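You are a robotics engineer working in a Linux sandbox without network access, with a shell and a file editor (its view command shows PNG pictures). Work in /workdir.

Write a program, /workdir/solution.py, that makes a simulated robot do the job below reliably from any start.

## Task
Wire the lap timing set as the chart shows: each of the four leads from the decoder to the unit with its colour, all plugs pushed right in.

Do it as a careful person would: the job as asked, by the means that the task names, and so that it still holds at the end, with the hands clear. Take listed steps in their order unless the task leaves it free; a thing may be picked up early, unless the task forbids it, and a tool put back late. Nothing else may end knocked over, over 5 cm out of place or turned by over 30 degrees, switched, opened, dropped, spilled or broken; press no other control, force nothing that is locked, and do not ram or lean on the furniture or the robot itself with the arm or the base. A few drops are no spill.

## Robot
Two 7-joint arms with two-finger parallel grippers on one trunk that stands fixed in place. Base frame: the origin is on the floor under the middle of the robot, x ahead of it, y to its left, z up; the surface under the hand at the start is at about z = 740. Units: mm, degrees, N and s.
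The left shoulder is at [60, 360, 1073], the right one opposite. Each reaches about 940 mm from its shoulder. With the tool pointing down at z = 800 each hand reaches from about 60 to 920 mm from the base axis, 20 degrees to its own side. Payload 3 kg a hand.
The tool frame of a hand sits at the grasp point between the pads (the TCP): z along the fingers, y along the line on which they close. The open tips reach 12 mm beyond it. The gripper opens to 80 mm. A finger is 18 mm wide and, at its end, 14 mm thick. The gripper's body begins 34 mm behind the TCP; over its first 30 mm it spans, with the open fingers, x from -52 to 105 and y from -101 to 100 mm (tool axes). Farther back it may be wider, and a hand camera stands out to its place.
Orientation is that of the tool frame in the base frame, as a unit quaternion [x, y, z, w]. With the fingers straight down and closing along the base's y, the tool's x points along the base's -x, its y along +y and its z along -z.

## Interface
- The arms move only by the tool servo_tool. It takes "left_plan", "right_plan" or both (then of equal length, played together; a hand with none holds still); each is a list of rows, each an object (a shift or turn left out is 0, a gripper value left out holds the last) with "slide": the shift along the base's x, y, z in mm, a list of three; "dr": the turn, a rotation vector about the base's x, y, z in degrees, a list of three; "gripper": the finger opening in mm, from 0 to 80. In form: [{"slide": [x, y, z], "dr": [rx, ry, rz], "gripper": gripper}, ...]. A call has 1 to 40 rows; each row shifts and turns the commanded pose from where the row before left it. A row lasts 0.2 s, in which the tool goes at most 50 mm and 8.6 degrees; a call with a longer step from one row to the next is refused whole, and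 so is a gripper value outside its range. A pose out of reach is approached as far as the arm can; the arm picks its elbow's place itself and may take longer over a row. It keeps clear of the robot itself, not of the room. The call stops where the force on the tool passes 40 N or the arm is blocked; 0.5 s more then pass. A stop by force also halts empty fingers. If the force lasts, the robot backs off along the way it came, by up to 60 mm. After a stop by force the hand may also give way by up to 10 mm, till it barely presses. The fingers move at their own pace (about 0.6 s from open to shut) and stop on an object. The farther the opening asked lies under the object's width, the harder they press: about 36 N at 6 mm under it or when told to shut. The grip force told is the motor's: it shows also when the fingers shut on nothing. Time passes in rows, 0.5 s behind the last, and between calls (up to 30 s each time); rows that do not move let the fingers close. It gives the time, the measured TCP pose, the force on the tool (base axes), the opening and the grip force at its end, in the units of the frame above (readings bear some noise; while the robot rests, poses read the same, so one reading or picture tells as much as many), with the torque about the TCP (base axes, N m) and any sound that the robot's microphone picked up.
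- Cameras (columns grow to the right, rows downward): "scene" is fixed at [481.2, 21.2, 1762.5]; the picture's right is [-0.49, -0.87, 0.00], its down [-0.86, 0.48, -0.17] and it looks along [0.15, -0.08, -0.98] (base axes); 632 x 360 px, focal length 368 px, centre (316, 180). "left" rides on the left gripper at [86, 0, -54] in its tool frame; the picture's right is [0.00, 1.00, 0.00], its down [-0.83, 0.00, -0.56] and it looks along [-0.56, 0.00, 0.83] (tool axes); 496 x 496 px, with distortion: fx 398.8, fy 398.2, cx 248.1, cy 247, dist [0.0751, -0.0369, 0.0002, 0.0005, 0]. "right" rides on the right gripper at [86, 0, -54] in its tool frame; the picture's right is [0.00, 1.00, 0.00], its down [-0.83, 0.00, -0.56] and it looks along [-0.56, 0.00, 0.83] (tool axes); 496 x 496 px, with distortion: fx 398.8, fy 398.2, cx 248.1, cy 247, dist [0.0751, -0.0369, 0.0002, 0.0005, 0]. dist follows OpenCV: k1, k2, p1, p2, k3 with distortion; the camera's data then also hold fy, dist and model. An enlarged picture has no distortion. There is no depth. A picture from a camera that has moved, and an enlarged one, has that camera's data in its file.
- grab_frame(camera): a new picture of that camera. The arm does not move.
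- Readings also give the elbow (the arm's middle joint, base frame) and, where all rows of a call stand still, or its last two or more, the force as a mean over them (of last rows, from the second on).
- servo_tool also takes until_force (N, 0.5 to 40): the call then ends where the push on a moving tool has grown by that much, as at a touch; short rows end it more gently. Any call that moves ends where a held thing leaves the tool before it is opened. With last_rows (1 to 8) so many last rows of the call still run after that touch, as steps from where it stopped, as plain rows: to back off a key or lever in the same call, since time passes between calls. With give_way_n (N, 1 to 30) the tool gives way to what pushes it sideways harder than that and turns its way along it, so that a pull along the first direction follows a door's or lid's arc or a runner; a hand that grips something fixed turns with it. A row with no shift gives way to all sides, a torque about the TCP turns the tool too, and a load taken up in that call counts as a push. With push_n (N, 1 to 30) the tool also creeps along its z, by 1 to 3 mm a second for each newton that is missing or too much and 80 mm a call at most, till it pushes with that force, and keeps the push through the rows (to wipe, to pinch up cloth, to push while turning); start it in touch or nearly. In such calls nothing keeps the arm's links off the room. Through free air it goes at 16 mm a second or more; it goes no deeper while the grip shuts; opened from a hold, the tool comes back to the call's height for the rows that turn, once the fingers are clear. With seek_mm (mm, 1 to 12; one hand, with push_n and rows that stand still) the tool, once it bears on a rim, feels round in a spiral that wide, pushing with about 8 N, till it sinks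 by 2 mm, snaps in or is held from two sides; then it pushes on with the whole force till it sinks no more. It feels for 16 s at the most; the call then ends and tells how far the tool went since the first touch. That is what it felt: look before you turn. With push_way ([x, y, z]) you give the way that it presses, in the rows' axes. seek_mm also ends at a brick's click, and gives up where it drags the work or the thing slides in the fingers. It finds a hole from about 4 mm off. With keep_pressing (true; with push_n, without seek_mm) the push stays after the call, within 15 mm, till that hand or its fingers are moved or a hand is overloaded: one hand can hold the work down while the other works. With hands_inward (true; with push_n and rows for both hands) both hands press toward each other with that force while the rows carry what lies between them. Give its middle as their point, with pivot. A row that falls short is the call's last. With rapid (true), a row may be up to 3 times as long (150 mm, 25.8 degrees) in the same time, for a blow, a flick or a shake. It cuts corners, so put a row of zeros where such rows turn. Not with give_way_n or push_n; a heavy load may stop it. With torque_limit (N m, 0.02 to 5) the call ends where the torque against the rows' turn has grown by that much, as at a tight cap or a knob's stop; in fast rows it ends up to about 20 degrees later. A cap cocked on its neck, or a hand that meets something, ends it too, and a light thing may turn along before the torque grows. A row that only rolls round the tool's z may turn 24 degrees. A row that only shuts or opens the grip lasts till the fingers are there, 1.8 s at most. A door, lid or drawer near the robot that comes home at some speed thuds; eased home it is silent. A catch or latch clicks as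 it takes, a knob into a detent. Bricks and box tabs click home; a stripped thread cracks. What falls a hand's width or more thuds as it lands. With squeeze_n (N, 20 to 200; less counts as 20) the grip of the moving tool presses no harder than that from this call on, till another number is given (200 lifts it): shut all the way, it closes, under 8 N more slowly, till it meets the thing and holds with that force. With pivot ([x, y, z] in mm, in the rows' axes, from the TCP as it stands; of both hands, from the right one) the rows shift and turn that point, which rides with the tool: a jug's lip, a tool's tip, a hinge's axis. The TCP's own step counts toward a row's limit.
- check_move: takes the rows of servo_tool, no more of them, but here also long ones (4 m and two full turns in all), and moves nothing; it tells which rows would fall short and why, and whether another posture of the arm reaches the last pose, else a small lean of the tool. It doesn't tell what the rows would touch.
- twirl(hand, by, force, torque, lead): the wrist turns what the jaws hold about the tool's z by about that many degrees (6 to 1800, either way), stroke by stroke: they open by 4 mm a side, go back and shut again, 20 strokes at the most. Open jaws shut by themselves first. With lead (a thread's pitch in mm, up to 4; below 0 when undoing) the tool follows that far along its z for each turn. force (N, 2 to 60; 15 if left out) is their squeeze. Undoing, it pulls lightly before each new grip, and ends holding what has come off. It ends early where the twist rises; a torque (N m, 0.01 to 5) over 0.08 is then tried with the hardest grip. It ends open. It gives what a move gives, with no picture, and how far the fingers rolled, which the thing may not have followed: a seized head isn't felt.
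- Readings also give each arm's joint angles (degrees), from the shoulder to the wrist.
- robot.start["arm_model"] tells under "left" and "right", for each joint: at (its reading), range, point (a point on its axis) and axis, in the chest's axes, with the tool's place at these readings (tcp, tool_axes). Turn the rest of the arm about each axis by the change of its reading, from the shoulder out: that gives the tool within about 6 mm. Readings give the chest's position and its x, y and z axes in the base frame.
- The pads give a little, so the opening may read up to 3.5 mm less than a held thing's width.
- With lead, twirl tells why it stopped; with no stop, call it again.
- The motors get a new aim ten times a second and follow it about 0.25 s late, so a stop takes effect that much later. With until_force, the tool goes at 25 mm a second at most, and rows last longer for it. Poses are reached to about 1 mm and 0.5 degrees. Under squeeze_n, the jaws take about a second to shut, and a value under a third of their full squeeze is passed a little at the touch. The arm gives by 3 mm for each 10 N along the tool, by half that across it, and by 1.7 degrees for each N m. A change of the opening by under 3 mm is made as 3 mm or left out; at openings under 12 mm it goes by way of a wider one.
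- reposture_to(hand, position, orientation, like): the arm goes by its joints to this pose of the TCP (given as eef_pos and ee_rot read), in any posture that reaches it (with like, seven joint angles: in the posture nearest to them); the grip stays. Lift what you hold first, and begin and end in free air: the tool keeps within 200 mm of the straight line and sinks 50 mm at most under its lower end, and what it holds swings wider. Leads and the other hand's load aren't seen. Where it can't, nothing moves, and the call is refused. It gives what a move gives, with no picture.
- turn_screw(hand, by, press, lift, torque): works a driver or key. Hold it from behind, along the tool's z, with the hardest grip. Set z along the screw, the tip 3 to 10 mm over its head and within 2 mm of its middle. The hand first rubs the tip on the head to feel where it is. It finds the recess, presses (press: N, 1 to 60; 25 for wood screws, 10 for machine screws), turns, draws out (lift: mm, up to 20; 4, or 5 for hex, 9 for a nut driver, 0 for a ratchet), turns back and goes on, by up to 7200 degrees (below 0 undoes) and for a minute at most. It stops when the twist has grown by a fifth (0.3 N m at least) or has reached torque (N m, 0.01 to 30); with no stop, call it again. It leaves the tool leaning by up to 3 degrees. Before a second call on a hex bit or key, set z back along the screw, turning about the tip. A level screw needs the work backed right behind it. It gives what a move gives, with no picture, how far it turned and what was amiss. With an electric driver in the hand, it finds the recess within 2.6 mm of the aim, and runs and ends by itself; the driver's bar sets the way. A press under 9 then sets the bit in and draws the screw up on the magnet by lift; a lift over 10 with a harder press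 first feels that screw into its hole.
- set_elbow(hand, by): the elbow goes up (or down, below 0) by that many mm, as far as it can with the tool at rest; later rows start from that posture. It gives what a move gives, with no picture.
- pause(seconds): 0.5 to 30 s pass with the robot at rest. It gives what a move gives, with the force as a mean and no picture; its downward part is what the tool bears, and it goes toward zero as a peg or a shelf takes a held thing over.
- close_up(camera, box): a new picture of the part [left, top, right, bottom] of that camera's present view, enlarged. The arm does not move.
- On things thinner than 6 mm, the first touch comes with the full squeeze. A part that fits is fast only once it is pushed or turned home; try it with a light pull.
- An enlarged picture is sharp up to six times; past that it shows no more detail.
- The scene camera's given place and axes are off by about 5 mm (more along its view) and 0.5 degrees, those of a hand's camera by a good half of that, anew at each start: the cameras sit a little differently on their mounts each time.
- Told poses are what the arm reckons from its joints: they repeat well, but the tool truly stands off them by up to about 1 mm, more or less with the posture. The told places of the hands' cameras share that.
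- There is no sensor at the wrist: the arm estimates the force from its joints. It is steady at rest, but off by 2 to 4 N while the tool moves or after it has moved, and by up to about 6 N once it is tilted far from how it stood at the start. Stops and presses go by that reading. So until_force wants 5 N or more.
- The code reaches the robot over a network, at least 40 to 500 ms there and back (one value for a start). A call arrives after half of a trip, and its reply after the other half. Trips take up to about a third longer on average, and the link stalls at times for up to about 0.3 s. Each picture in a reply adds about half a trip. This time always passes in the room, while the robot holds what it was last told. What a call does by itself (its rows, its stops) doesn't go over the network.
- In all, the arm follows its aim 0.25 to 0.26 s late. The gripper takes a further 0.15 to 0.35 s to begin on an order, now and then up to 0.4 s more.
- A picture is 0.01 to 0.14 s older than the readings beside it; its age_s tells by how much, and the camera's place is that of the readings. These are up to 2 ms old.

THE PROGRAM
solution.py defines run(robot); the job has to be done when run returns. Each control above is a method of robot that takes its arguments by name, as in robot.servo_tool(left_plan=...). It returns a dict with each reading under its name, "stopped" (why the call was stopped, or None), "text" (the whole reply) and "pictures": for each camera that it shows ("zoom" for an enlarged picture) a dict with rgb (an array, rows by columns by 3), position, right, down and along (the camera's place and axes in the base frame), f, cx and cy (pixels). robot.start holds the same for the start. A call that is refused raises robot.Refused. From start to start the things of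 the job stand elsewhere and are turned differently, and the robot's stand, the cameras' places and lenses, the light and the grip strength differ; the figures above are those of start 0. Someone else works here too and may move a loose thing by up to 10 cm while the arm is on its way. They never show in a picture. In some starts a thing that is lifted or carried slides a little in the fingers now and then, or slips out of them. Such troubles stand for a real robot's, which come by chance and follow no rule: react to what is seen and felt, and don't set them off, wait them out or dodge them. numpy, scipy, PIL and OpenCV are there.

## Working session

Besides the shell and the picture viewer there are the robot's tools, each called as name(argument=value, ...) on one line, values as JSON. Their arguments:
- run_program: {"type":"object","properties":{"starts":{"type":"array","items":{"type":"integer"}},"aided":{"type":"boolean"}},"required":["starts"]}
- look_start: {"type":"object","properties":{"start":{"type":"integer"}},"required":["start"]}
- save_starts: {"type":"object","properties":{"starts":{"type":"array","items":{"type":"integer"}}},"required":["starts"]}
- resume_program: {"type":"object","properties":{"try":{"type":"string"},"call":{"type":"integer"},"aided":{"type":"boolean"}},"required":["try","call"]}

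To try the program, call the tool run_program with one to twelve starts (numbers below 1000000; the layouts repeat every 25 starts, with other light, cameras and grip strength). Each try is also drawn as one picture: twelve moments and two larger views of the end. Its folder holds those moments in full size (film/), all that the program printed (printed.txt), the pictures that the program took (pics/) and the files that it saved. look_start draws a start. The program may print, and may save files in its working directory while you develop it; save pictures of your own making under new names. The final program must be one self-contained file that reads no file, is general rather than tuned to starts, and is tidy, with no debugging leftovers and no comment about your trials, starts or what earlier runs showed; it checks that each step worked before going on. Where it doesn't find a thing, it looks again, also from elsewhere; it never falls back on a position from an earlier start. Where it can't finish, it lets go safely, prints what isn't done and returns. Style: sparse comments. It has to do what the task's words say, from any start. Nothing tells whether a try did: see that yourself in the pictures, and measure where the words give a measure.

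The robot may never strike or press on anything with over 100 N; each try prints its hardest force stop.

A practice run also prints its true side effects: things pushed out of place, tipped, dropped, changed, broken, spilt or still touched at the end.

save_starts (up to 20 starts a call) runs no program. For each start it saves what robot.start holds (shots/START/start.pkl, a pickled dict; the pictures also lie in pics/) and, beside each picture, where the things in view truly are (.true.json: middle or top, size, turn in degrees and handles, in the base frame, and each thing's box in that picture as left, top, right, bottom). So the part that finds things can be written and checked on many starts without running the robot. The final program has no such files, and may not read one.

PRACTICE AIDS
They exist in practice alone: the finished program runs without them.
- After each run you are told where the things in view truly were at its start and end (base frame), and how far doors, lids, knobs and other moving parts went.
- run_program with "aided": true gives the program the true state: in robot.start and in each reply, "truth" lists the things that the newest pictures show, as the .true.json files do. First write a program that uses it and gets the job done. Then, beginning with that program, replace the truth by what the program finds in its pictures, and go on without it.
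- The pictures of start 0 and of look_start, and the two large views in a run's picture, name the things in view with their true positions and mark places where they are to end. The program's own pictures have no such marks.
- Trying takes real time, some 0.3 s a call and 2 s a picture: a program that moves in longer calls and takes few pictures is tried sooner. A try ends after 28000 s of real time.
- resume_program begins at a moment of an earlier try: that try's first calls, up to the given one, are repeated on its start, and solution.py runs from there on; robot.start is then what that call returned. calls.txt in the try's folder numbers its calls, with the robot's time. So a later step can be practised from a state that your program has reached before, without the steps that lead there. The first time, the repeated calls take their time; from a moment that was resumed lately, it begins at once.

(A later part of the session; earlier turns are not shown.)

```bash
cd /workdir; ls; ls runs runs/008_start15 runs/008_start15/pics; cat runs/008_start15/printed.txt | cut -c1-220
```

```text
dev.py
exp1.py
geo.py
lib0.py
m.py
mont.py
padfit.pkl
pics
runs
shots
solution.py
src
start0
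t.py
t_see.py
truth.py
v
runs:
002_start1
004_start0
005_start9
006_start9
007_start9
008_start15

runs/008_start15:
calls.txt
film
film.png
pics
printed.txt
solution.py

runs/008_start15/pics:
000_left.json
000_left.png
000_right.json
000_right.png
000_scene.json
000_scene.png
002_left.json
002_left.png
003_right.json
003_right.png
005_left.json
005_left.png
006_right.json
006_right.png
009_left.json
009_left.png
016_zoom.json
016_zoom.png
037_left.json
037_left.png
038_right.json
038_right.png
041_left.json
041_left.png
048_zoom.json
048_zoom.png
072_left.json
072_left.png
073_right.json
073_right.png
075_right.json
075_right.png
083_zoom.json
083_zoom.png
098_left.json
098_left.png
099_right.json
099_right.png
101_left.json
101_left.png
109_zoom.json
109_zoom.png
135_left.json
135_left.png
136_right.json
136_right.png
139_left.json
139_left.png
146_zoom.json
146_zoom.png
170_left.json
170_left.png
171_right.json
171_right.png
173_right.json
173_right.png
181_zoom.json
181_zoom.png
204_left.json
204_left.png
205_right.json
205_right.png
207_right.json
207_right.png
214_zoom.json
214_zoom.png
  t1.4 l [559.8 169.6 960.2] err [-0.2 -0.4  0.2] F [ 1.2  0.6 -0.5] g 79.9 0.1 []
mount left [-4.8 41.5 92.2] 0.4780179763065146 [0.9 1.  1.1]
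mount right [ 0.3 38.5 90.4] 0.5277998472780868 [0.9 1.  1.1]
[('red', array([765.2,  13.8, 761. ])), ('red', array([764. , 248.7, 761. ])), ('yellow', array([764.5, 148.7, 761. ])), ('yellow', array([764.9,  53.9, 761. ])), ('green', array([764.6, -26. , 761. ])), ('red', array([7
  t3.3 l [ 538.8  161.1 1089. ] err [-1.2  0.1 -1. ] F [ 0.3  1.1 -0.7] g 79.9 0.1 []
plugs [('y', 621, 276, -7, 0.05), ('y', 611, 207, -8, 0.05), ('b', 630, 18, -30, 0.04), ('b', 665, 78, -29, 0.04), ('r', 696, -49, -12, 0.05), ('r', 678, -116, -13, 0.04), ('g', 716, -305, 33, 0.05), ('g', 675, -248, 34,
== yellow [764.9  53.9 780. ] left False
  t5.8 l [610.3 206.6 884.3] err [-0.4 -0.  -0.7] F [ 1.4 -0.1 -0.6] g 28.5 0.0 []
Plug(colour='yellow', middle=array([611.3, 207.6, 746.5]), yaw=np.float64(-8.779913098113866), roll=0.0, misfit=np.float64(0.05655187946485276))
  t8.2 l [607.4 207.5 762.5] err [-1.  -0.6 -0.5] F [ 1.2 -1.   0.4] g 28.5 0.0 []
  t9.5 l [607.5 208.  754.6] err [-0.9 -0.1  0. ] F [1.2 0.4 0.3] g 28.5 0.0 ['stopped in row 3 (left hand): the force on the tool changed by as much as was asked; the commanded pose now li']
touch 754.6
  t10.3 l [607.7 207.8 755.8] err [-0.7 -0.3  0.2] F [ 2.2 -0.1 -1.8] g 28.5 0.0 []
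  t11.5 l [607.7 207.8 755.8] err [-0.7 -0.3  0.2] F [ 2.2 -0.1 -1.9] g 15.5 26.0 []
  t14.8 l [713.6  53.5 775.2] err [-0.7 -0.4 -0.1] F [ 1.4 -0.2 -1.5] g 15.5 25.8 []
held [0.1 0.2 0.4 0. ] 0.07654669338769354 socket [764.9  55.  779.8] [ 0.   1.  -0.2] 0.9918253 pose [713.6, 53.5, 775.2] [0.0010001940564722596, 0.9811903693992867, 0.0010001940564722596, 0.19303745289914612] rel [0.14
  t16.0 l [727.2  54.4 788.5] err [-0.9 -0.5 -0.1] F [ 2.2  0.  -1. ] g 15.5 26.1 []
contact expected at [734.1  54.9 788.6] home at 748.1309499402688
  t16.8 l [731.5  54.3 788.1] err [-0.6 -0.6 -0.5] F [ 0.2  0.1 -1.5] g 15.5 26.1 []
  t17.6 l [732.6  54.5 788.1] err [-1.  -0.4 -0.5] F [ 0.2  0.2 -1.8] g 15.5 26.1 []
  t18.3 l [734.   54.8 788.2] err [-1.1 -0.1 -0.4] F [ 1.3 -1.3 -1. ] g 15.5 26.1 []
  t19.1 l [734.5  54.4 787.9] err [-2.1 -0.5 -0.7] F [-0.5 -0.7 -0.5] g 15.5 25.7 []
  t19.9 l [734.8  54.5 788.2] err [-3.3 -0.4 -0.4] F [-5.4  0.4  0.3] g 15.5 26.4 []
  t20.6 l [737.6  55.1 789.1] err [-2.   0.2  0.5] F [-3.2  0.8  1.7] g 15.5 25.3 []
  t21.4 l [738.3  54.8 789. ] err [-2.8 -0.1  0.4] F [-4.2  1.3  1.8] g 15.5 25.4 []
  t22.2 l [740.6  55.  789.1] err [-2.   0.1  0.5] F [-1.8  0.3 -1.1] g 15.5 25.7 []
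  t23.0 l [741.7  54.9 789. ] err [-2.4  0.   0.4] F [-5.6  1.8 -0.4] g 15.5 26.3 []
  t23.7 l [742.1  54.9 789. ] err [-3.5  0.   0.4] F [-7.7  2.2  0.1] g 15.5 26.6 []
  t24.5 l [742.8  54.9 789.1] err [-4.3  0.   0.5] F [-9.9  1.7  1.1] g 15.5 26.2 []
  t25.3 l [743.5  54.8 789.2] err [-5.1 -0.1  0.6] F [-14.3   2.7   2.3] g 15.5 26.2 []
  t26.0 l [747.3  55.  789.1] err [-2.8  0.1  0.5] F [-9.1  2.9  1. ] g 15.5 25.8 ['heard: snap']
  t27.3 l [746.8  54.5 788.7] err [-0.5 -0.5 -0.4] F [ 0.  -0.4 -1.9] g 25.5 0.0 []
  t29.0 l [696.6  54.6 878.7] err [-0.7 -0.4 -0.4] F [ 1.8  0.6 -1.7] g 25.5 0.1 []
  t31.7 l [ 539.1  160.5 1089.5] err [-0.9 -0.5 -0.5] F [ 1.8  0.3 -1.5] g 79.9 0.0 []
plugs [('y', 628, 271, 59, 0.07), ('b', 630, 17, -30, 0.04), ('b', 665, 78, -30, 0.04), ('r', 696, -48, -12, 0.04), ('r', 678, -116, -13, 0.04), ('g', 715, -304, 33, 0.04), ('g', 675, -248, 34, 0.04)]
== yellow [764.5 148.7 780. ] left True
  t35.6 l [627.4 269.5 885.3] err [-1.  -1.   0.3] F [ 0.5 -0.6 -0.8] g 27.8 0.1 []
Plug(colour='yellow', middle=array([629.7, 271.7, 746.5]), yaw=np.float64(60.253538656230006), roll=0.0, misfit=np.float64(0.053766283488215674))
  t38.1 l [623.3 261.8 763. ] err [-1.2 -0.8 -0. ] F [ 2.4 -0.5 -1.7] g 27.8 0.0 []
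  t39.4 l [623.3 261.1 755.2] err [-1.2 -1.5  0. ] F [ 0.4  0.1 -1. ] g 27.8 0.2 ['stopped in row 3 (left hand): the force on the tool changed by as much as was asked; the commanded pose now li']
touch 755.2
  t40.9 l [622.9 262.2 755.9] err [-1.6 -0.4 -0.3] F [ 1.6  0.  -1.4] g 27.8 0.0 []
  t42.1 l [622.9 262.2 755.9] err [-1.6 -0.4 -0.3] F [ 1.5 -0.1 -1.3] g 15.2 25.8 []
  t45.7 l [704.6 148.9 774.8] err [-1.2  0.2 -0.5] F [ 0.9  0.2 -1.1] g 15.2 26.0 []
held [ 0.  -0.1  0.1  0.6] 0.09284999173637119 socket [764.5 149.8 779.7] [ 0.   1.1 -0.3] 0.99982905 pose [704.6, 148.9, 774.8] [0.0009996212153254905, 0.9656340940044237, -0.0009996212153254905, 0.2599015159846275] rel
  t46.9 l [717.9 150.6 788.7] err [-1.9  0.6  0.3] F [ 1.2 -0.6 -3.5] g 15.2 26.1 []
contact expected at [725.8 150.  788.4] home at 739.7865522276288
  t47.6 l [721.8 150.  788.4] err [-2. -0. -0.] F [ 1.6  0.6 -2.9] g 15.2 26.1 []
  t48.4 l [723.1 150.4 788.4] err [-2.2  0.4 -0. ] F [ 0.2 -0.8 -1.7] g 15.2 26.0 []
  t49.1 l [725.  150.2 788.4] err [-1.8  0.2 -0. ] F [ 1.1  0.5 -2.5] g 15.2 25.6 []
  t49.9 l [726.7 150.  788.7] err [-1.6 -0.   0.3] F [ 1.4  0.4 -1.8] g 15.2 25.5 []
  t50.7 l [727.7 149.9 788.5] err [-2.1 -0.1  0.1] F [ 0.1  0.9 -1.8] g 15.2 25.9 []
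  t51.4 l [728.5 149.1 788.5] err [-2.8 -0.9  0.1] F [-1.5 -2.  -1.9] g 15.2 25.3 []
  t52.2 l [729.9 149.5 788.7] err [-2.9 -0.5  0.3] F [-3.3 -2.8 -1.8] g 15.2 25.9 []
  t53.0 l [731.1 149.4 788.7] err [-3.2 -0.6  0.3] F [-4.4 -1.2 -0.5] g 15.2 26.0 []
  t53.7 l [732.8 149.3 788.7] err [-3.  -0.7  0.3] F [-2.1 -1.1 -0.6] g 15.2 25.6 []
  t54.5 l [733.9 149.5 788.7] err [-3.4 -0.5  0.3] F [-3.5 -0.1  0.8] g 15.2 26.1 []
  t55.2 l [734.7 149.3 788.7] err [-4.1 -0.7  0.3] F [-6.2 -0.4  0.1] g 15.2 25.9 []
  t56.0 l [735.1 149.3 788.7] err [-5.2 -0.7  0.3] F [-9.   1.   1.6] g 15.2 26.0 []
  t56.9 l [736.  149.6 788.6] err [-5.8 -0.4  0.2] F [-12.2  -0.1   2.4] g 15.2 26.2 []
  t57.7 l [736.5 149.5 788.6] err [-6.8 -0.5  0.2] F [-15.2   0.5   3. ] g 15.2 26.0 []
  t58.5 l [740.  149.6 788.6] err [-4.8 -0.4  0.2] F [-8.6 -1.9  1.2] g 15.2 26.0 ['heard: snap']
  t59.7 l [738.2 149.2 788.2] err [-1.8 -0.4 -0.4] F [ 1.2  0.4 -1.1] g 25.2 0.0 []
  t61.3 l [687.5 149.4 877.6] err [-2.5 -0.2 -1. ] F [ 1.5 -0.9 -1.4] g 25.2 0.0 []
  t64.0 l [ 539.1  160.5 1089. ] err [-0.9 -0.5 -1. ] F [0.2 0.4 0.4] g 79.9 0.2 []
plugs [('b', 630, 18, -30, 0.04), ('b', 665, 78, -30, 0.03), ('r', 695, -48, -12, 0.05), ('r', 678, -116, -13, 0.04), ('g', 715, -305, 33, 0.05), ('g', 674, -248, 34, 0.04)]
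== blue [ 764.1 -170.2  780. ] right True
  t67.5 r [630.5  17.3 885.3] err [ 0.  -0.5  0.3] F [ 1.3 -2.2  1.3] g 28.1 0.1 []
Plug(colour='blue', middle=array([630.8,  18.7, 746.5]), yaw=np.float64(-30.38028766786124), roll=0.0, misfit=np.float64(0.029831830429879042))
  t70.0 r [621.9  24.3 763.6] err [0.2 0.2 0.6] F [-0.4  0.8 -0.3] g 28.1 0.0 []
  t71.3 r [621.6  23.9 754.9] err [-0.1 -0.2  0. ] F [0.9 0.6 0.3] g 28.1 0.0 ['stopped in row 3 (right hand): the force on the tool changed by as much as was asked; the commanded pose now l']
touch 754.9
  t72.1 r [621.9  24.2 756. ] err [0.2 0.1 0.1] F [0.1 0.2 1.6] g 28.1 0.0 []
  t73.3 r [621.9  24.2 756. ] err [0.2 0.1 0.1] F [0.  0.4 1.6] g 15.2 25.8 []
  t76.8 r [ 707.6 -170.4  775.5] err [-0.1 -0.2 -0. ] F [0.2 1.  1.1] g 15.2 26.5 []
held [-19.5   0.1   4.3   1.2] 0.25305814964710177 socket [ 764.1 -170.   779.7] [ 0.   0.2 -0.3] 0.9746825 pose [707.6, -170.4, 775.5] [0.0, 0.9658850665152202, 0.000999881021237288, 0.2589691845004576] rel [-4.26047310
  t78.2 r [ 731.9 -170.3  782.4] err [-9.4 -0.  -2. ] F [-26.   -1.    0.3] g 15.5 25.7 []
contact expected at [ 747.3 -170.3  784.4] home at 760.2586986093654
  t79.0 r [ 735.3 -170.4  782.6] err [-10.   -0.1  -1.8] F [-28.8  -1.3   3.8] g 15.5 25.8 []
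  t79.8 r [ 735.6 -170.4  782.5] err [-11.2  -0.1  -1.9] F [-31.3  -3.    4.3] g 15.5 25.7 []
  t80.5 r [ 736.8 -170.2  782.2] err [-11.5   0.1  -2.2] F [-30.7  -3.5   2.7] g 15.5 26.2 []
  t81.3 r [ 738.8 -170.4  782.5] err [-11.   -0.1  -1.9] F [-30.3  -2.6   2.7] g 15.5 25.7 []
  t82.2 r [ 741.6 -170.4  782.5] err [0. 0. 0.] F [-0.5  0.1  0.6] g 15.5 26.1 ['stopped in row 1 (right hand): the force on the tool passed its limit at 40 N (the readings are from after the']
  t83.0 r [ 741.6 -170.4  782.5] err [-2.7 -0.1 -1.9] F [-9.8  0.   0. ] g 15.5 25.9 []
  t92.4 r [ 747.8 -169.8  787.4] err [0. 0. 0.] F [-2.9  0.3  1.2] g 15.5 25.7 ['the right tool went since the first touch: [6.0, 0.7, 4.8]', 'stopped in row 3 (right hand): it sank and bears again, or is held from two s
  t93.6 r [ 747.8 -169.6  787.5] err [0.  0.2 0.1] F [0.  0.2 0.8] g 25.5 0.0 []
  t95.1 r [ 697.4 -169.9  876.1] err [-0.4 -0.1 -1.3] F [ 0.5  0.8 -0.9] g 25.5 0.0 []
  t97.9 l [ 538.2  161.6 1089.9] err [-1.8  0.6 -0.1] F [ 0.2 -0.6 -0.5] g 79.9 0.0 []
plugs [('b', 672, 70, 50, 0.05), ('r', 695, -49, -12, 0.04), ('r', 678, -116, -13, 0.04), ('g', 715, -304, 33, 0.05), ('g', 674, -248, 34, 0.04)]
== blue [763.7 -65.7 780. ] left False
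  t101.7 l [670.3  71.4 884.2] err [-1.5  1.  -0.8] F [ 1.1 -1.8  0.9] g 28.1 0.0 []
Plug(colour='blue', middle=array([672.6,  71.1, 746.5]), yaw=np.float64(52.20969617218455), roll=0.0, misfit=np.float64(0.04407032853241022))
  t104.0 l [670.9  69.3 765.4] err [0.2 0.6 2.4] F [ 5.4 -0.3  3.9] g 28.9 1.5 []
  t105.3 l [670.8  69.3 759. ] err [0.1 0.6 0. ] F [4. 0. 3.] g 28.5 1.4 ['stopped in row 3 (left hand): the force on the tool changed by as much as was asked; the commanded pose now li']
touch 759.0
  t106.1 l [669.7  69.4 759.7] err [-1.   0.7 -0.3] F [3.7 0.3 2. ] g 28.5 1.3 []
  t107.2 l [669.6  69.9 760. ] err [-1.1  1.2  0. ] F [2.9 0.4 2.3] g 15.2 26.1 []
  t111.3 l [713.1 -65.9 778.5] err [-1.9 -0.2 -1. ] F [ 0.5  1.9 -2.1] g 15.2 26.0 []
held [1.2 0.1 1.2 7. ] 0.09099722024270723 socket [763.7 -65.  780. ] [ 0.   0.8 -0. ] 0.99721515 pose [713.1, -65.9, 778.5] [-0.003001148158798122, 0.9813754479269859, 0.001000382719599374, 0.19207348216307982] rel [2.5
  t112.6 l [725.8 -65.1 787.6] err [-2.2  0.1 -1.6] F [ 1.4  1.5 -3.1] g 15.2 25.8 []
contact expected at [734.  -65.2 789.2] home at 747.00040314853
  t113.3 l [729.4 -64.9 787.2] err [-2.6  0.3 -2. ] F [ 0.9  0.6 -1.5] g 15.2 26.4 []
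  t114.1 l [731.3 -64.7 787.4] err [-2.2  0.5 -1.8] F [ 1.4  0.7 -1.4] g 15.2 26.1 []
  t114.9 l [732.6 -65.5 787.5] err [-2.4 -0.3 -1.7] F [ 2.   0.7 -1.5] g 15.2 26.2 []
  t115.6 l [734.3 -65.  787.6] err [-2.2  0.2 -1.6] F [ 1.8  1.  -2.4] g 15.2 26.0 []
  t116.4 l [735.5 -64.6 787.6] err [-2.5  0.6 -1.6] F [ 0.9 -0.4 -2.2] g 15.2 25.8 []
  t117.2 l [735.6 -65.1 787.2] err [-3.9  0.1 -2. ] F [-4.7  1.7 -1.5] g 15.2 26.2 []
  t117.9 l [735.7 -65.4 787. ] err [-5.3 -0.2 -2.2] F [-8.8  2.1 -0.2] g 15.2 25.4 []
  t118.7 l [735.7 -65.5 787. ] err [-6.8 -0.3 -2.2] F [-12.1   3.1  -0.3] g 15.2 26.0 []
  t119.4 l [735.8 -65.6 787.1] err [-8.2 -0.4 -2.1] F [-15.6   3.8   0.3] g 15.2 25.9 []
  t120.2 l [735.6 -66.1 787. ] err [-9.9 -0.9 -2.2] F [-20.3   5.4   1.8] g 15.2 26.3 []
  t121.0 l [735.6 -66.2 787. ] err [-11.4  -1.   -2.2] F [-23.6   5.7   2.3] g 15.2 26.3 []
  t121.7 l [735.7 -66.2 787. ] err [-12.8  -1.   -2.2] F [-28.2   6.    3.8] g 15.2 26.4 []
  t122.5 l [736.5 -66.4 786.6] err [-13.5  -1.2  -2.6] F [-29.9   7.5   4. ] g 15.5 26.1 []
  t123.2 l [738.9 -67.2 786.3] err [-12.6  -2.   -2.9] F [-28.3   7.8   4.1] g 15.2 25.9 []
  t124.0 l [739.8 -67.6 785.8] err [-13.2  -2.4  -3.4] F [-30.7   8.6   4.6] g 15.2 26.3 []
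  t124.9 l [741.  -67.3 786. ] err [-13.5  -2.1  -3.2] F [-30.8   8.8   2.2] g 15.5 26.1 []
  t126.0 l [729.  -64.6 787.6] err [-2.   0.6 -1.6] F [ 2.1  0.8 -0.9] g 15.2 25.9 []
  t132.9 l [752.2 -65.3 792.3] err [0. 0. 0.] F [-2.8  0.5  0. ] g 15.2 25.6 ['the left tool went since the first touch: [11.1, 0.5, 5.0]', 'stopped in row 3 (left hand): it sank and bears again, or is held from two side
  t133.9 l [752.2 -65.4 792.5] err [ 0.  -0.1  0.2] F [-0.2 -0.5 -0.5] g 25.2 0.1 []
  t135.4 l [702.6 -64.6 881.5] err [ 0.4  0.7 -0.8] F [ 0.9  0.9 -1.6] g 25.2 0.0 []
  t137.8 l [ 539.6  161.  1089.7] err [-0.4  0.  -0.3] F [ 1.3 -0.3 -0.8] g 79.9 0.1 []
plugs [('r', 679, -117, -13, 0.04), ('r', 694, -49, -13, 0.11), ('g', 716, -305, 33, 0.05), ('g', 675, -248, 34, 0.04)]
== red [764.  248.7 780. ] left False
  t141.2 l [693.7 -47.7 885.2] err [-0.5  1.2  0.2] F [ 0.5 -0.1  0.2] g 27.8 0.0 []
Plug(colour='red', middle=array([693.6, -47.2, 746.5]), yaw=np.float64(-14.477324899261191), roll=0.0, misfit=np.float64(0.10305399636535335))
  t143.6 l [691.1 -45.8 764.4] err [0.4 0.7 1.4] F [1.4 1.4 1.8] g 27.8 0.8 []
  t144.9 l [692.8 -46.2 759.6] err [2.1 0.3 0. ] F [1.7 0.3 0. ] g 28.1 1.7 ['stopped in row 3 (left hand): the force on the tool changed by as much as was asked; the commanded pose now li']
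touch 759.6
  t145.8 l [691.3 -45.9 760.3] err [ 0.6  0.6 -0.3] F [1.8 0.4 0.7] g 28.1 1.1 []
  t147.2 l [692.7 -45.1 761.8] err [2.  1.4 1.2] F [5.2 1.5 2.8] g 5.2 26.2 ['heard: thud']
  t149.1 l [687.2 -14.1 820.5] err [0. 0. 0.] F [ 1.1  0.6 -1.5] g 3.3 25.9 ['stopped in row 7 (left hand): the force on the tool passed its limit at 44 N (the readings are from after the ']
held [109.2 -36.  -39.1 -17.6] 0.13159645347944304 socket [764.  241.9 773.2] [ 0.  -6.8 -6.8] 0.0 pose [687.2, -14.1, 820.5] [0.10999494034911322, 0.973955199091239, -0.0299986200952127, 0.1959909846220563] rel [4.53450
  t155.3 l [642.5 208.8 827.4] err [0. 0. 0.] F [ 3.4 -4.9 -3.3] g 3.0 26.1 ['stopped in row 23 (left hand): the force on the tool passed its limit at 43 N (the readings are from after the']
contact expected at [631.9 283.7 834.1] home at 641.8782162351486
  t157.4 l [629.5 283.3 834.5] err [-0.4 -0.4  0.4] F [ 1.6 -0.5 -1.5] g 3.0 26.1 ['heard: pop']
  t158.1 l [631.4 283.  834.5] err [ 0.  -0.7  0.4] F [ 1.1  0.5 -2.5] g 3.0 26.5 []
  t158.9 l [633.  283.2 834.2] err [ 0.1 -0.5  0.1] F [ 0.  -0.1 -1.7] g 3.0 26.1 []
  t159.7 l [634.2 283.6 834.1] err [-0.2 -0.1 -0. ] F [ 1.2  0.6 -1. ] g 3.0 25.9 []
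  t160.4 l [636.3 283.5 834.1] err [ 0.4 -0.2 -0. ] F [ 0.3 -0.5 -0.7] g 3.0 26.0 []
  t161.2 l [637.2 282.9 834.1] err [-0.2 -0.8 -0. ] F [ 0.5  0.6 -0.1] g 3.0 25.9 []
  t161.9 l [638.7 283.3 833.7] err [-0.2 -0.4 -0.4] F [ 1.4 -0.4 -0.4] g 3.0 25.7 []
  t162.7 l [640.4 283.5 834.3] err [ 0.  -0.2  0.2] F [ 0.1 -0.6 -0.9] g 3.0 26.0 []
  t163.5 l [642.1 283.6 834. ] err [ 0.2 -0.1 -0.1] F [-0.1 -0.4  0. ] g 3.0 25.7 []
  t164.2 l [643.4 283.2 834. ] err [ 0.  -0.5 -0.1] F [ 1.9  0.4 -1.9] g 3.0 26.5 []
  t165.0 l [645.2 283.5 834.1] err [ 0.3 -0.2 -0. ] F [ 1.1  0.1 -0.8] g 3.0 26.1 []
  t165.8 l [646.1 283.2 833.9] err [-0.3 -0.5 -0.2] F [ 0.7  0.3 -1. ] g 3.0 25.8 []
  t166.5 l [647.5 283.6 833.6] err [-0.4 -0.1 -0.5] F [ 1.4 -0.8 -1.4] g 3.0 25.6 []
  t167.3 l [649.5 283.5 834.3] err [ 0.1 -0.2  0.2] F [ 0.8  0.1 -1.5] g 3.0 26.2 []
  t168.2 l [629.3 283.5 834.1] err [ 0.4 -0.2 -0. ] F [ 1.  -0.1 -1.6] g 3.0 26.5 []
  t180.8 l [708.7 283.  834.6] err [79.8 -0.7  0.5] F [ 1.1  0.1 -2.8] g 3.0 26.1 []
  t182.8 l [788.7 282.5 834.7] err [80.  -0.5  0.1] F [ 0.5 -0.6 -0.1] g 25.2 0.0 []
  t184.3 l [738.6 282.1 924.3] err [79.9 -0.9 -0.3] F [ 1.7 -0.4 -1.8] g 25.2 0.0 []
  t187.2 l [ 619.9  161.3 1090.8] err [79.9  0.3  0.8] F [0.5 0.3 0.3] g 79.9 0.1 []
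plugs [('r', 735, -91, -26, 0.05), ('r', 677, -116, -12, 0.1), ('g', 715, -304, 33, 0.04), ('g', 675, -247, 34, 0.04)]
== red [765.2  13.8 780. ] right False
  t190.2 r [ 676.2 -114.6  884.9] err [-0.4  1.5 -0.1] F [-0.5 -0.7  1.4] g 27.8 0.0 []
Plug(colour='red', middle=array([ 678.4, -116.4,  746.5]), yaw=np.float64(-13.016898871746093), roll=0.0, misfit=np.float64(0.07729905547633434))
  t192.6 r [ 676.4 -114.7  763.3] err [1.  1.  0.3] F [ 1.4 -0.3  3.5] g 27.8 0.0 []
  t193.8 r [ 677.  -115.   758.1] err [1.6 0.7 0. ] F [ 0.5 -0.5  3.2] g 28.1 0.5 ['stopped in row 3 (right hand): the force on the tool changed by as much as was asked; the commanded pose now l']
touch 758.1
  t194.5 r [ 676.2 -114.8  758.3] err [ 0.8  0.9 -0.8] F [ 1.8 -1.2  1.6] g 28.1 0.5 []
  t200.1 r [ 676.2 -115.   758.5] err [ 0.8  0.7 -0.6] F [ 1.  -1.4  1.1] g 17.0 25.6 []
  t203.1 r [721.   14.8 777.4] err [ 1.2  1.  -0.6] F [0.1 0.2 0.9] g 0.0 20.1 ['heard: thud']
held [139.2   1.4 -43.9 -15.5] 0.3072704353137047 socket [765.2   7.9 778.7] [ 0.  -6.  -1.3] 0.43000072 pose [721.0, 14.8, 777.4] [0.002999917503402969, 0.9819729961139052, 0.000999972501134323, 0.18899480271438704] rel
  t206.2 r [595.6   7.3 840. ] err [-0.   0.8 -0.9] F [0.1 0.3 0.5] g 0.0 20.4 []
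contact expected at [601.6   6.5 840.9] home at 611.603432802576
  t206.9 r [599.2   7.6 839.7] err [-0.4  1.1 -1.2] F [ 0.   0.4 -0.2] g 0.0 20.1 []
  t207.7 r [600.8   7.7 840. ] err [-0.3  1.2 -0.9] F [ 0.2 -0.2 -0.2] g 0.0 20.2 []
  t208.5 r [602.4   7.9 839.9] err [-0.2  1.4 -1. ] F [-0.1  0.1 -0.2] g 0.0 19.8 []
  t209.2 r [603.8   7.2 839.9] err [-0.3  0.7 -1. ] F [ 0.3  0.3 -0.5] g 0.0 20.5 []
  t210.0 r [605.3   7.4 839.9] err [-0.3  0.9 -1. ] F [0.3 0.  0. ] g 0.0 20.3 []
  t210.8 r [606.7   7.7 840. ] err [-0.4  1.2 -0.9] F [0.1 0.4 0.8] g 0.0 20.5 []
  t211.5 r [608.9   7.6 840.1] err [ 0.3  1.1 -0.8] F [-0.6  0.6  0.8] g 0.0 20.8 []
  t212.3 r [609.8   7.7 839.8] err [-0.3  1.2 -1.1] F [-0.7  1.8  0.2] g 0.0 20.1 []
  t213.0 r [611.1   7.4 839.9] err [-0.5  0.9 -1. ] F [-0.4  0.7  0. ] g 0.0 19.9 []
  t213.8 r [612.9   8.  840. ] err [-0.2  1.5 -0.9] F [-1.1 -0.9  0.1] g 0.0 20.0 []
  t214.6 r [614.1   7.4 839.9] err [-0.5  0.9 -1. ] F [0.1 0.  0.1] g 0.0 20.6 []
  t215.3 r [615.6   7.8 839.8] err [-0.5  1.3 -1.1] F [0.  0.5 0.6] g 0.0 20.6 []
  t216.1 r [617.5   7.7 839.7] err [-0.1  1.2 -1.2] F [0.5 0.8 0.6] g 0.0 20.5 []
  t216.8 r [619.3   7.9 840. ] err [ 0.2  1.4 -0.9] F [ 1.1  1.  -0.2] g 0.0 20.2 []
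  t217.8 r [598.6   7.7 840.4] err [-0.   1.2 -0.5] F [ 0.   0.  -0.6] g 0.0 20.0 []
  t230.4 r [678.3   7.8 839.8] err [79.7  1.3 -1.1] F [-0.8  0.3 -0.9] g 0.0 19.9 []
  t232.3 r [758.2   8.4 838.1] err [79.9  0.6 -1.7] F [-0.7 -0.3 -0.2] g 25.2 0.1 []
  t233.9 r [707.8   8.7 927.6] err [79.5  0.9 -2.2] F [ 0.3 -0.1 -0.4] g 25.2 0.0 []
  t237.5 l [ 619.9  161.5 1090.4] err [79.9  0.5  0.4] F [ 0.9 -0.2 -0.4] g 79.9 0.0 []
plugs [('r', 732, -90, -29, 0.04), ('r', 681, -108, -21, 0.04), ('g', 716, -305, 34, 0.04), ('g', 675, -248, 34, 0.03), ('b', 725, -185, -31, 0.04)]
== green [764.6 -26.  780. ] right False
  t240.9 r [ 754.7 -247.   883. ] err [79.6  0.9 -2. ] F [ 0.5 -0.5  0.6] g 28.5 0.1 []
Plug(colour='green', middle=array([ 675.7, -247.5,  746.5]), yaw=np.float64(35.6058757640003), roll=0.0, misfit=np.float64(0.008966354100307064))
  t242.8 r [ 741.5 -258.   819.7] err [0. 0. 0.] F [-0.5  1.4  3.3] g 28.1 0.1 ['stopped in row 6 (right hand): the force on the tool passed its limit at 40 N (the readings are from after the']
  t243.8 r [ 740.6 -258.2  819.3] err [-0.3 -0.3  0.2] F [-0.5 -1.4  2. ] g 28.5 0.0 ['stopped in row 3 (right hand): the force on the tool changed by as much as was asked; the commanded pose now l']
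touch 819.3
  t247.9 r [ 674.5 -249.3  820.4] err [ 1.3 -0.1  0.1] F [ 0.4 -0.3 -0.4] g 28.5 0.1 []
  t249.1 r [ 674.5 -249.2  820.3] err [1.3 0.  0. ] F [ 0.4 -0.1 -0.4] g 0.0 18.3 []
  t252.0 r [721.1 -25.8 839.8] err [0.9 0.2 0. ] F [-0.3  1.   0.5] g 0.0 18.1 []
Traceback (most recent call last):
  File "solution.py", line 498, in run
    e.seat(h, p, k, *((30, 23.5) if tall else (22, 16)))
    ~~~~~~^^^^^^^^^^^^^^^^^^^^^^^^^^^^^^^^^^^^^^^^^^^^^^
  File "solution.py", line 468, in seat
    m, rot, mis, x = fit_held(v, k.colour, h.position + h.rotation.apply(rel), h.rotation * relR, turned(k.yaw))
                     ~~~~~~~~^^^^^^^^^^^^^^^^^^^^^^^^^^^^^^^^^^^^^^^^^^^^^^^^^^^^^^^^^^^^^^^^^^^^^^^^^^^^^^^^^^^
  File "solution.py", line 338, in fit_held
    x, misfit = fit_outline(view, colour, place, np.zeros(4), [BODY_SHAPE], (1.5, 0.6, 0.25, 0.1),
                ~~~~~~~~~~~^^^^^^^^^^^^^^^^^^^^^^^^^^^^^^^^^^^^^^^^^^^^^^^^^^^^^^^^^^^^^^^^^^^^^^^
  File "solution.py", line 202, in fit_outline
    pixels = np.mgrid[low[0]:high[0]:step, low[1]:high[1]:step].reshape(2, -1).T
             ~~~~~~~~^^^^^^^^^^^^^^^^^^^^^^^^^^^^^^^^^^^^^^^^^^
ValueError: negative dimensions are not allowed
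```

```bash
cd /workdir; cat src/a_head.py src/b_see.py
```

```text
"""Wires the lap timing set: each lead goes from the decoder to the unit with its colour."""
import itertools
from dataclasses import dataclass

import cv2
import numpy as np
from scipy.ndimage import map_coordinates
from scipy.optimize import least_squares, minimize
from scipy.spatial import cKDTree
from scipy.spatial.transform import Rotation as Rot

UP = np.array([0.0, 0.0, 1.0])
TABLE = 740.0

# The kit, in mm. A plug's frame: origin in the middle of its body, x toward the tip, z up.
HUES = {'red': (-20, 10), 'yellow': (32, 70), 'green': (105, 165), 'blue': (200, 240)}
BODY = np.array([13.0, 8.0, 6.5])
BOOT = 10.0
TIP = {'red': 10.0, 'yellow': 14.0, 'green': 9.0, 'blue': 13.0}
HOLE = {'red': (3.3, 3.3), 'yellow': (2.2, 2.2), 'green': (6.8, 2.8), 'blue': (6.7, 4.6)}
ROUND = ('red', 'yellow')
LABEL_Z, SOCKET_Z = 21.0, 40.0

# The hand: camera axes in the tool frame, the TCP in camera axes, and the outline of a pad.
MOUNT = np.array([[0, 1, 0], [-0.827, 0, -0.5622], [-0.5622, 0, 0.827]])
TCP_IN_CAMERA = np.array([0.0, 40.8, 93.2])
PAD = np.array([[9.0, 9.2, 9.4], [5.5, 0, 12.1], [2.5, 0, 12.3], [1.7, 0, 10.3], [-3.0, 0, 12.2],
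                [-6.8, 0, 11.3], [-8.8, 0, 6.0], [-5.4, 0, 1.5], [-8.9, 0, 1.4], [-9.1, 0, -5.0],
                [-8.3, 7.9, -5.5], [9.3, 7.7, -5.8], [8.7, 9.2, -5.2]])


def wrap(angle):
    return (angle + 180.0) % 360.0 - 180.0


def heading(yaw):
    return np.array([np.cos(np.radians(yaw)), np.sin(np.radians(yaw)), 0.0])


def turned(yaw, pitch=0.0, roll=0.0):
    """A frame turned by yaw, its x raised by pitch, rolled about that x."""
    return Rot.from_euler('ZYX', [yaw, -pitch, roll], degrees=True)


def hand_pose(yaw, tilt):
    """Fingers down and leaning toward the heading by tilt, the camera behind them."""
    return turned(yaw, tilt) * Rot.from_quat([0, 1, 0, 0])


# ---------------------------------------------------------------- seeing

class View:
    """A picture with its camera, and how strongly each pixel shows each lead's colour."""

    def __init__(self, picture, position, axes, gains):
        self.position, self.axes = np.asarray(position, float), np.asarray(axes, float)
        self.focal = np.array([picture['f'], picture.get('fy', picture['f'])], float)
        self.centre = np.array([picture['cx'], picture['cy']], float)
        self.dist = np.asarray(picture.get('dist', np.zeros(5)), float)
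        self.rgb = picture['rgb'].astype(np.float32) * np.float32(gains)
        self.size = np.array(self.rgb.shape[1::-1])
        hsv = cv2.cvtColor(cv2.GaussianBlur(self.rgb, (0, 0), 0.6) / 255, cv2.COLOR_RGB2HSV)
        hue = (hsv[..., 0] + 60) % 360 - 60
        vivid = hsv[..., 1] * hsv[..., 2] / (hsv[..., 2] + 0.04)
        self.colour = {c: np.where((hue > lo) & (hue < hi), vivid, 0).astype(np.float32)
                       for c, (lo, hi) in HUES.items()}
        self.cover = {}
        for colour, strength in self.colour.items():
            full = np.clip(cv2.dilate(strength, np.ones((5, 5))), 0.32, 0.7)
            self.cover[colour] = np.clip((strength / full - 0.5) / 0.5 + 0.5, 0, 1)

    def project(self, points):
        q = (np.asarray(points, float) - self.position) @ self.axes.T
        n = q[..., :2] / np.maximum(q[..., 2:], 1.0)
        r2 = np.minimum((n ** 2).sum(-1, keepdims=True), 1.0)
        return n * (1 + self.dist[0] * r2 + self.dist[1] * r2 ** 2) * self.focal + self.centre

    def rays(self, pixels):
        seen = (np.asarray(pixels, float) - self.centre) / self.focal
        n = seen
        for _ in range(4):
            r2 = (n ** 2).sum(-1, keepdims=True)
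            n = seen / (1 + self.dist[0] * r2 + self.dist[1] * r2 ** 2)
        return n @ self.axes[:2] + self.axes[2]

    def meet(self, pixels, point, normal=UP):
        """Where the pixels' rays meet a plane."""
        rays = self.rays(pixels)
        return self.position + rays * (((point - self.position) @ normal) / (rays @ normal))[..., None]

    def shows(self, points, margin=3):
        uv = self.project(points)
        return ((uv > margin) & (uv < self.size - margin)).all(-1)

    def sample(self, image, points):
        uv = self.project(points).astype(np.float32)
        return cv2.remap(image, uv[..., 0], uv[..., 1], cv2.INTER_LINEAR)


def white_gains(picture):
    """Channel gains that make the bench, which fills most of the picture, neutral."""
    grey = np.median(picture['rgb'][:picture['rgb'].shape[0] // 2].reshape(-1, 3), axis=0)
    return grey.mean() / grey


def fit_mount(pictures, gap):
    """Finds the TCP in camera axes and the camera's roll from the outlines of the open pads."""
    bright = np.max([p['rgb'].max(2) for p in pictures], axis=0)
    bright = cv2.GaussianBlur(np.log(bright + 12.0), (0, 0), 0.8)
    view = View(pictures[0], np.zeros(3), np.eye(3), np.ones(3))
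    points, ahead, sides = [], [], []
    for side in (1, -1):
        outline = ((PAD + [0, gap / 2, 0]) * [1, side, 1]) @ MOUNT.T
        for a, b in zip(outline, np.roll(outline, -1, 0)):
            count = max(1, int(np.linalg.norm((b - a)[:2]) / 0.8))
            for share in (np.arange(count) + 0.5) / count:
                points.append(a + (b - a) * share)
                ahead.append(a + (b - a) * (share + 0.01))
                sides.append(side)
    points = np.array(points)
    along = view.project(np.array(ahead) + TCP_IN_CAMERA) - view.project(points + TCP_IN_CAMERA)
    outward = np.c_[-along[:, 1], along[:, 0]] * (sides / np.linalg.norm(along, axis=1))[:, None]

    def cost(x, width):
        c, s = np.cos(x[3] / 50), np.sin(x[3] / 50)
        uv = view.project((points + TCP_IN_CAMERA + x[:3]) @ np.array([[c, s, 0], [-s, c, 0], [0, 0, 1]]))
        outer, inner = (map_coordinates(bright, (uv + k * width * outward).T[::-1], order=1, mode='nearest')
                        for k in (1, -1))
        return -np.tanh(outer - inner).mean()

    grid = itertools.product(np.arange(-8, 8.1), np.arange(-8, 8.1), np.arange(-10, 10.1, 2.5), [0])
    x = min(map(np.array, grid), key=lambda g: cost(g, 3))
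    for width in (2.5, 1.0):
        simplex = x + np.vstack([np.zeros(4), 0.5 * np.eye(4)])
        x = minimize(cost, x, args=(width,), method='Nelder-Mead',
                     options={'initial_simplex': simplex, 'xatol': 0.01}).x
    return TCP_IN_CAMERA + x[:3], Rot.from_rotvec([0, 0, x[3] / 50]).as_matrix(), -cost(x, 1.0)


def find_labels(view):
    """The coloured labels under the sockets, as (colour, middle)."""
    found = []
    for colour, strength in view.colour.items():
        mask = cv2.morphologyEx((strength > 0.2).astype(np.uint8), cv2.MORPH_CLOSE, np.ones((3, 5)))
        for outline in cv2.findContours(mask, cv2.RETR_EXTERNAL, cv2.CHAIN_APPROX_NONE)[0]:
            pixels = outline[:, 0].astype(float)
            if len(pixels) < 24 or pixels.min() < 2 or (pixels > view.size - 3).any():
                continue
            if view.rays(pixels)[:, 2].max() > -0.2:
                continue
            rough = view.meet(pixels.mean(0), UP * (TABLE + LABEL_Z))
            flat = view.meet(pixels, rough, heading(0))
            low, high = flat.min(0), flat.max(0)
            width, height = (high - low)[1:]
            filled = cv2.contourArea(cv2.convexHull(flat[:, 1:].astype(np.float32))) / max(width * height, 1)
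            if 27 < width < 39 and 7.5 < height < 18 and filled > 0.72:
                found.append((colour, view.meet(view.project((low + high) / 2), UP * (TABLE + LABEL_Z))))
    return found


def rounded_box(half, radius):
    bevel = radius * np.array([[0, 1, 1], [1, 0, 1], [1, 1, 0], [0.3, 0.3, 1], [0.3, 1, 0.3], [1, 0.3, 0.3]])
    return np.array([(half - b) * s for b in bevel for s in itertools.product((1, -1), repeat=3)])


def cone(x0, r0, x1, r1):
    ring = np.linspace(0, 2 * np.pi, 8, endpoint=False)
    return np.vstack([np.c_[np.full(8, x), r * np.cos(ring), r * np.sin(ring)] for x, r in ((x0, r0), (x1, r1))])


BODY_SHAPE = rounded_box(BODY, 1.5)
BOOT_SHAPE = cone(-BODY[0], 4.1, -BODY[0] - BOOT, 2.8)
CORD_SHAPE = cone(-BODY[0] - BOOT, 2.0, -BODY[0] - BOOT - 7, 2.0)
MARK_SHAPE = np.array([[x, y, BODY[2]] for x in (3.0, 13.0) for y in (-2.0, 2.0)])


def outside(corners, pixels):
    """How far the pixels lie outside the convex hull of the corners; below 0 inside."""
    hull = corners[cv2.convexHull(corners.astype(np.float32), returnPoints=False)[:, 0]]
    edges = np.roll(hull, -1, 0) - hull
    normals = np.c_[edges[:, 1], -edges[:, 0]] / (np.linalg.norm(edges, axis=1)[:, None] + 1e-9)
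    return (pixels @ normals.T - (hull * normals).sum(1)).max(1)


def fit_outline(view, colour, place, x, shapes, blurs, prior=lambda x: []):
    """Fits place(x) = (middle, rotation) so that the shapes cover the colour. Gives x and the misfit."""
    def distance(x, pixels, parts=shapes):
        middle, rotation = place(x)
        frame = rotation.as_matrix()
        return np.min([outside(view.project(middle + part @ frame.T), pixels) for part in parts], axis=0)

    scale = view.focal[0] / ((place(x)[0] - view.position) @ view.axes[2])
    misfit = 1.0
    for blur in blurs:
        soft = max(blur * scale, 0.45)
        middle, rotation = place(x)
        corners = view.project(middle + rotation.apply(np.vstack(shapes)))
        band = max(4 * soft, 2.5 * scale)
        low = np.maximum(corners.min(0) - band, 0).astype(int)
        high = np.minimum(corners.max(0) + band + 1, view.size).astype(int)
        step = max(1, int(1.5 * soft))
        pixels = np.mgrid[low[0]:high[0]:step, low[1]:high[1]:step].reshape(2, -1).T
        if len(pixels) < 30:
            return x, 1.0
        pixels = pixels[np.abs(distance(x, pixels)) < band]
        hidden = sum(s[pixels[:, 1], pixels[:, 0]] > 0.35 for c, s in view.colour.items() if c != colour) > 0
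        skip = hidden & (distance(x, pixels) < 0)
        if colour == 'blue':
            skip |= distance(x, pixels, [MARK_SHAPE]) < 0.7 * scale
        pixels = pixels[~skip]
        if len(pixels) < 30:
            return x, 1.0
        shown = view.cover[colour][pixels[:, 1], pixels[:, 0]]

        def residuals(x):
            cover = 0.5 - 0.5 * np.tanh(distance(x, pixels) / (1.5 * soft))
            return np.r_[(cover - shown) * 30 / np.sqrt(len(pixels)), prior(x)]

        x = x + least_squares(lambda d: residuals(x + d - 10), np.full(len(x), 10.0), diff_step=0.004,
                              max_nfev=10, xtol=1e-3, ftol=1e-4).x - 10
        misfit = np.sum(residuals(x)[:len(pixels)] ** 2) / 900 * band / (2.5 * scale)
    return x, misfit


@dataclass
class Plug:
    """A plug that lies on the bench; roll is 0 with its upper face up."""
    colour: str
    middle: np.ndarray
    yaw: float
    roll: float
    misfit: float

    def points(self):
        grid = np.mgrid[-1:1:7j, -1:1:5j, 1:1:1j].reshape(3, -1).T * BODY
        return self.middle + turned(self.yaw).apply(np.vstack([grid, [[BODY[0] + TIP[self.colour], 0, 3]]]))


def fit_lying(view, colour, middle, yaws, rolls=(0.0,)):
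    def placer(roll):
        height = TABLE + (BODY[1] if roll % 180 else BODY[2])
        return lambda x: (np.array([x[0], x[1], height]), turned(3 * x[2], 0, roll))

    def boot_shown(x):
        middle, rotation = placer(0)(x)
        spots = np.mgrid[-26:-18:5j, -1.5:1.5:3j, 0:0:1j].reshape(3, -1).T
        return view.sample(view.cover[colour], (middle + rotation.apply(spots))[None]).mean()

    shapes = [BODY_SHAPE, BOOT_SHAPE, CORD_SHAPE]
    starts = [np.array([middle[0], middle[1], yaw / 3]) for yaw in yaws]
    x, _ = min((fit_outline(view, colour, placer(0), s, shapes[:1], (1.2, 0.5)) for s in starts), key=lambda f: f[1])
    x = max((x, x + [0, 0, 60]), key=boot_shown)
    fits = [(roll, *fit_outline(view, colour, placer(roll), x, shapes, (0.5, 0.2))) for roll in rolls]
    roll, x, misfit = min(fits, key=lambda f: f[2])
    return Plug(colour, placer(roll)(x)[0], wrap(3 * x[2]), roll, misfit)


def bench_grid(low, high, z):
    x, y = np.meshgrid(np.arange(low[0], high[0]), np.arange(low[1], high[1]), indexing='ij')
    return np.dstack([x, y, np.full(x.shape, z)])


def find_plugs(view, colour, grid, allowed, rolls=(0.0,)):
    """The plugs of a colour that lie on the allowed part of a 1 mm grid."""
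    mask = ((view.sample(view.colour[colour], grid) > 0.2) & allowed).astype(np.uint8)
    mask = cv2.morphologyEx(mask, cv2.MORPH_CLOSE, cv2.getStructuringElement(cv2.MORPH_ELLIPSE, (6, 6)))
    depth = cv2.distanceTransform(mask, cv2.DIST_L2, 5)
    plugs = []
    for _ in range(4):
        peak = np.unravel_index(depth.argmax(), depth.shape)
        if depth[peak] < 5.5:
            break
        around = np.linalg.norm(grid - grid[peak], axis=2) < 17
        core = grid[around & (depth > 3.5)][:, :2]
        axis = np.linalg.eigh(np.cov(core.T))[1][:, 1]
        yaw = np.degrees(np.arctan2(axis[1], axis[0]))
        plug = fit_lying(view, colour, core.mean(0), [yaw], rolls)
        if plug.misfit > 0.06:
            other = fit_lying(view, colour, core.mean(0), yaw + np.array([45, 90, 135]), rolls)
            plug = min(plug, other, key=lambda p: p.misfit)
        depth[around] = 0
        if plug.misfit < 0.2 and all(np.linalg.norm(plug.middle - p.middle) > 12 for p in plugs):
            plugs.append(plug)
            local = (grid - plug.middle) @ turned(plug.yaw).as_matrix()
            depth[(np.abs(local[..., 0] + 5) < 22) & (np.abs(local[..., 1]) < 11)] = 0
    return plugs
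```

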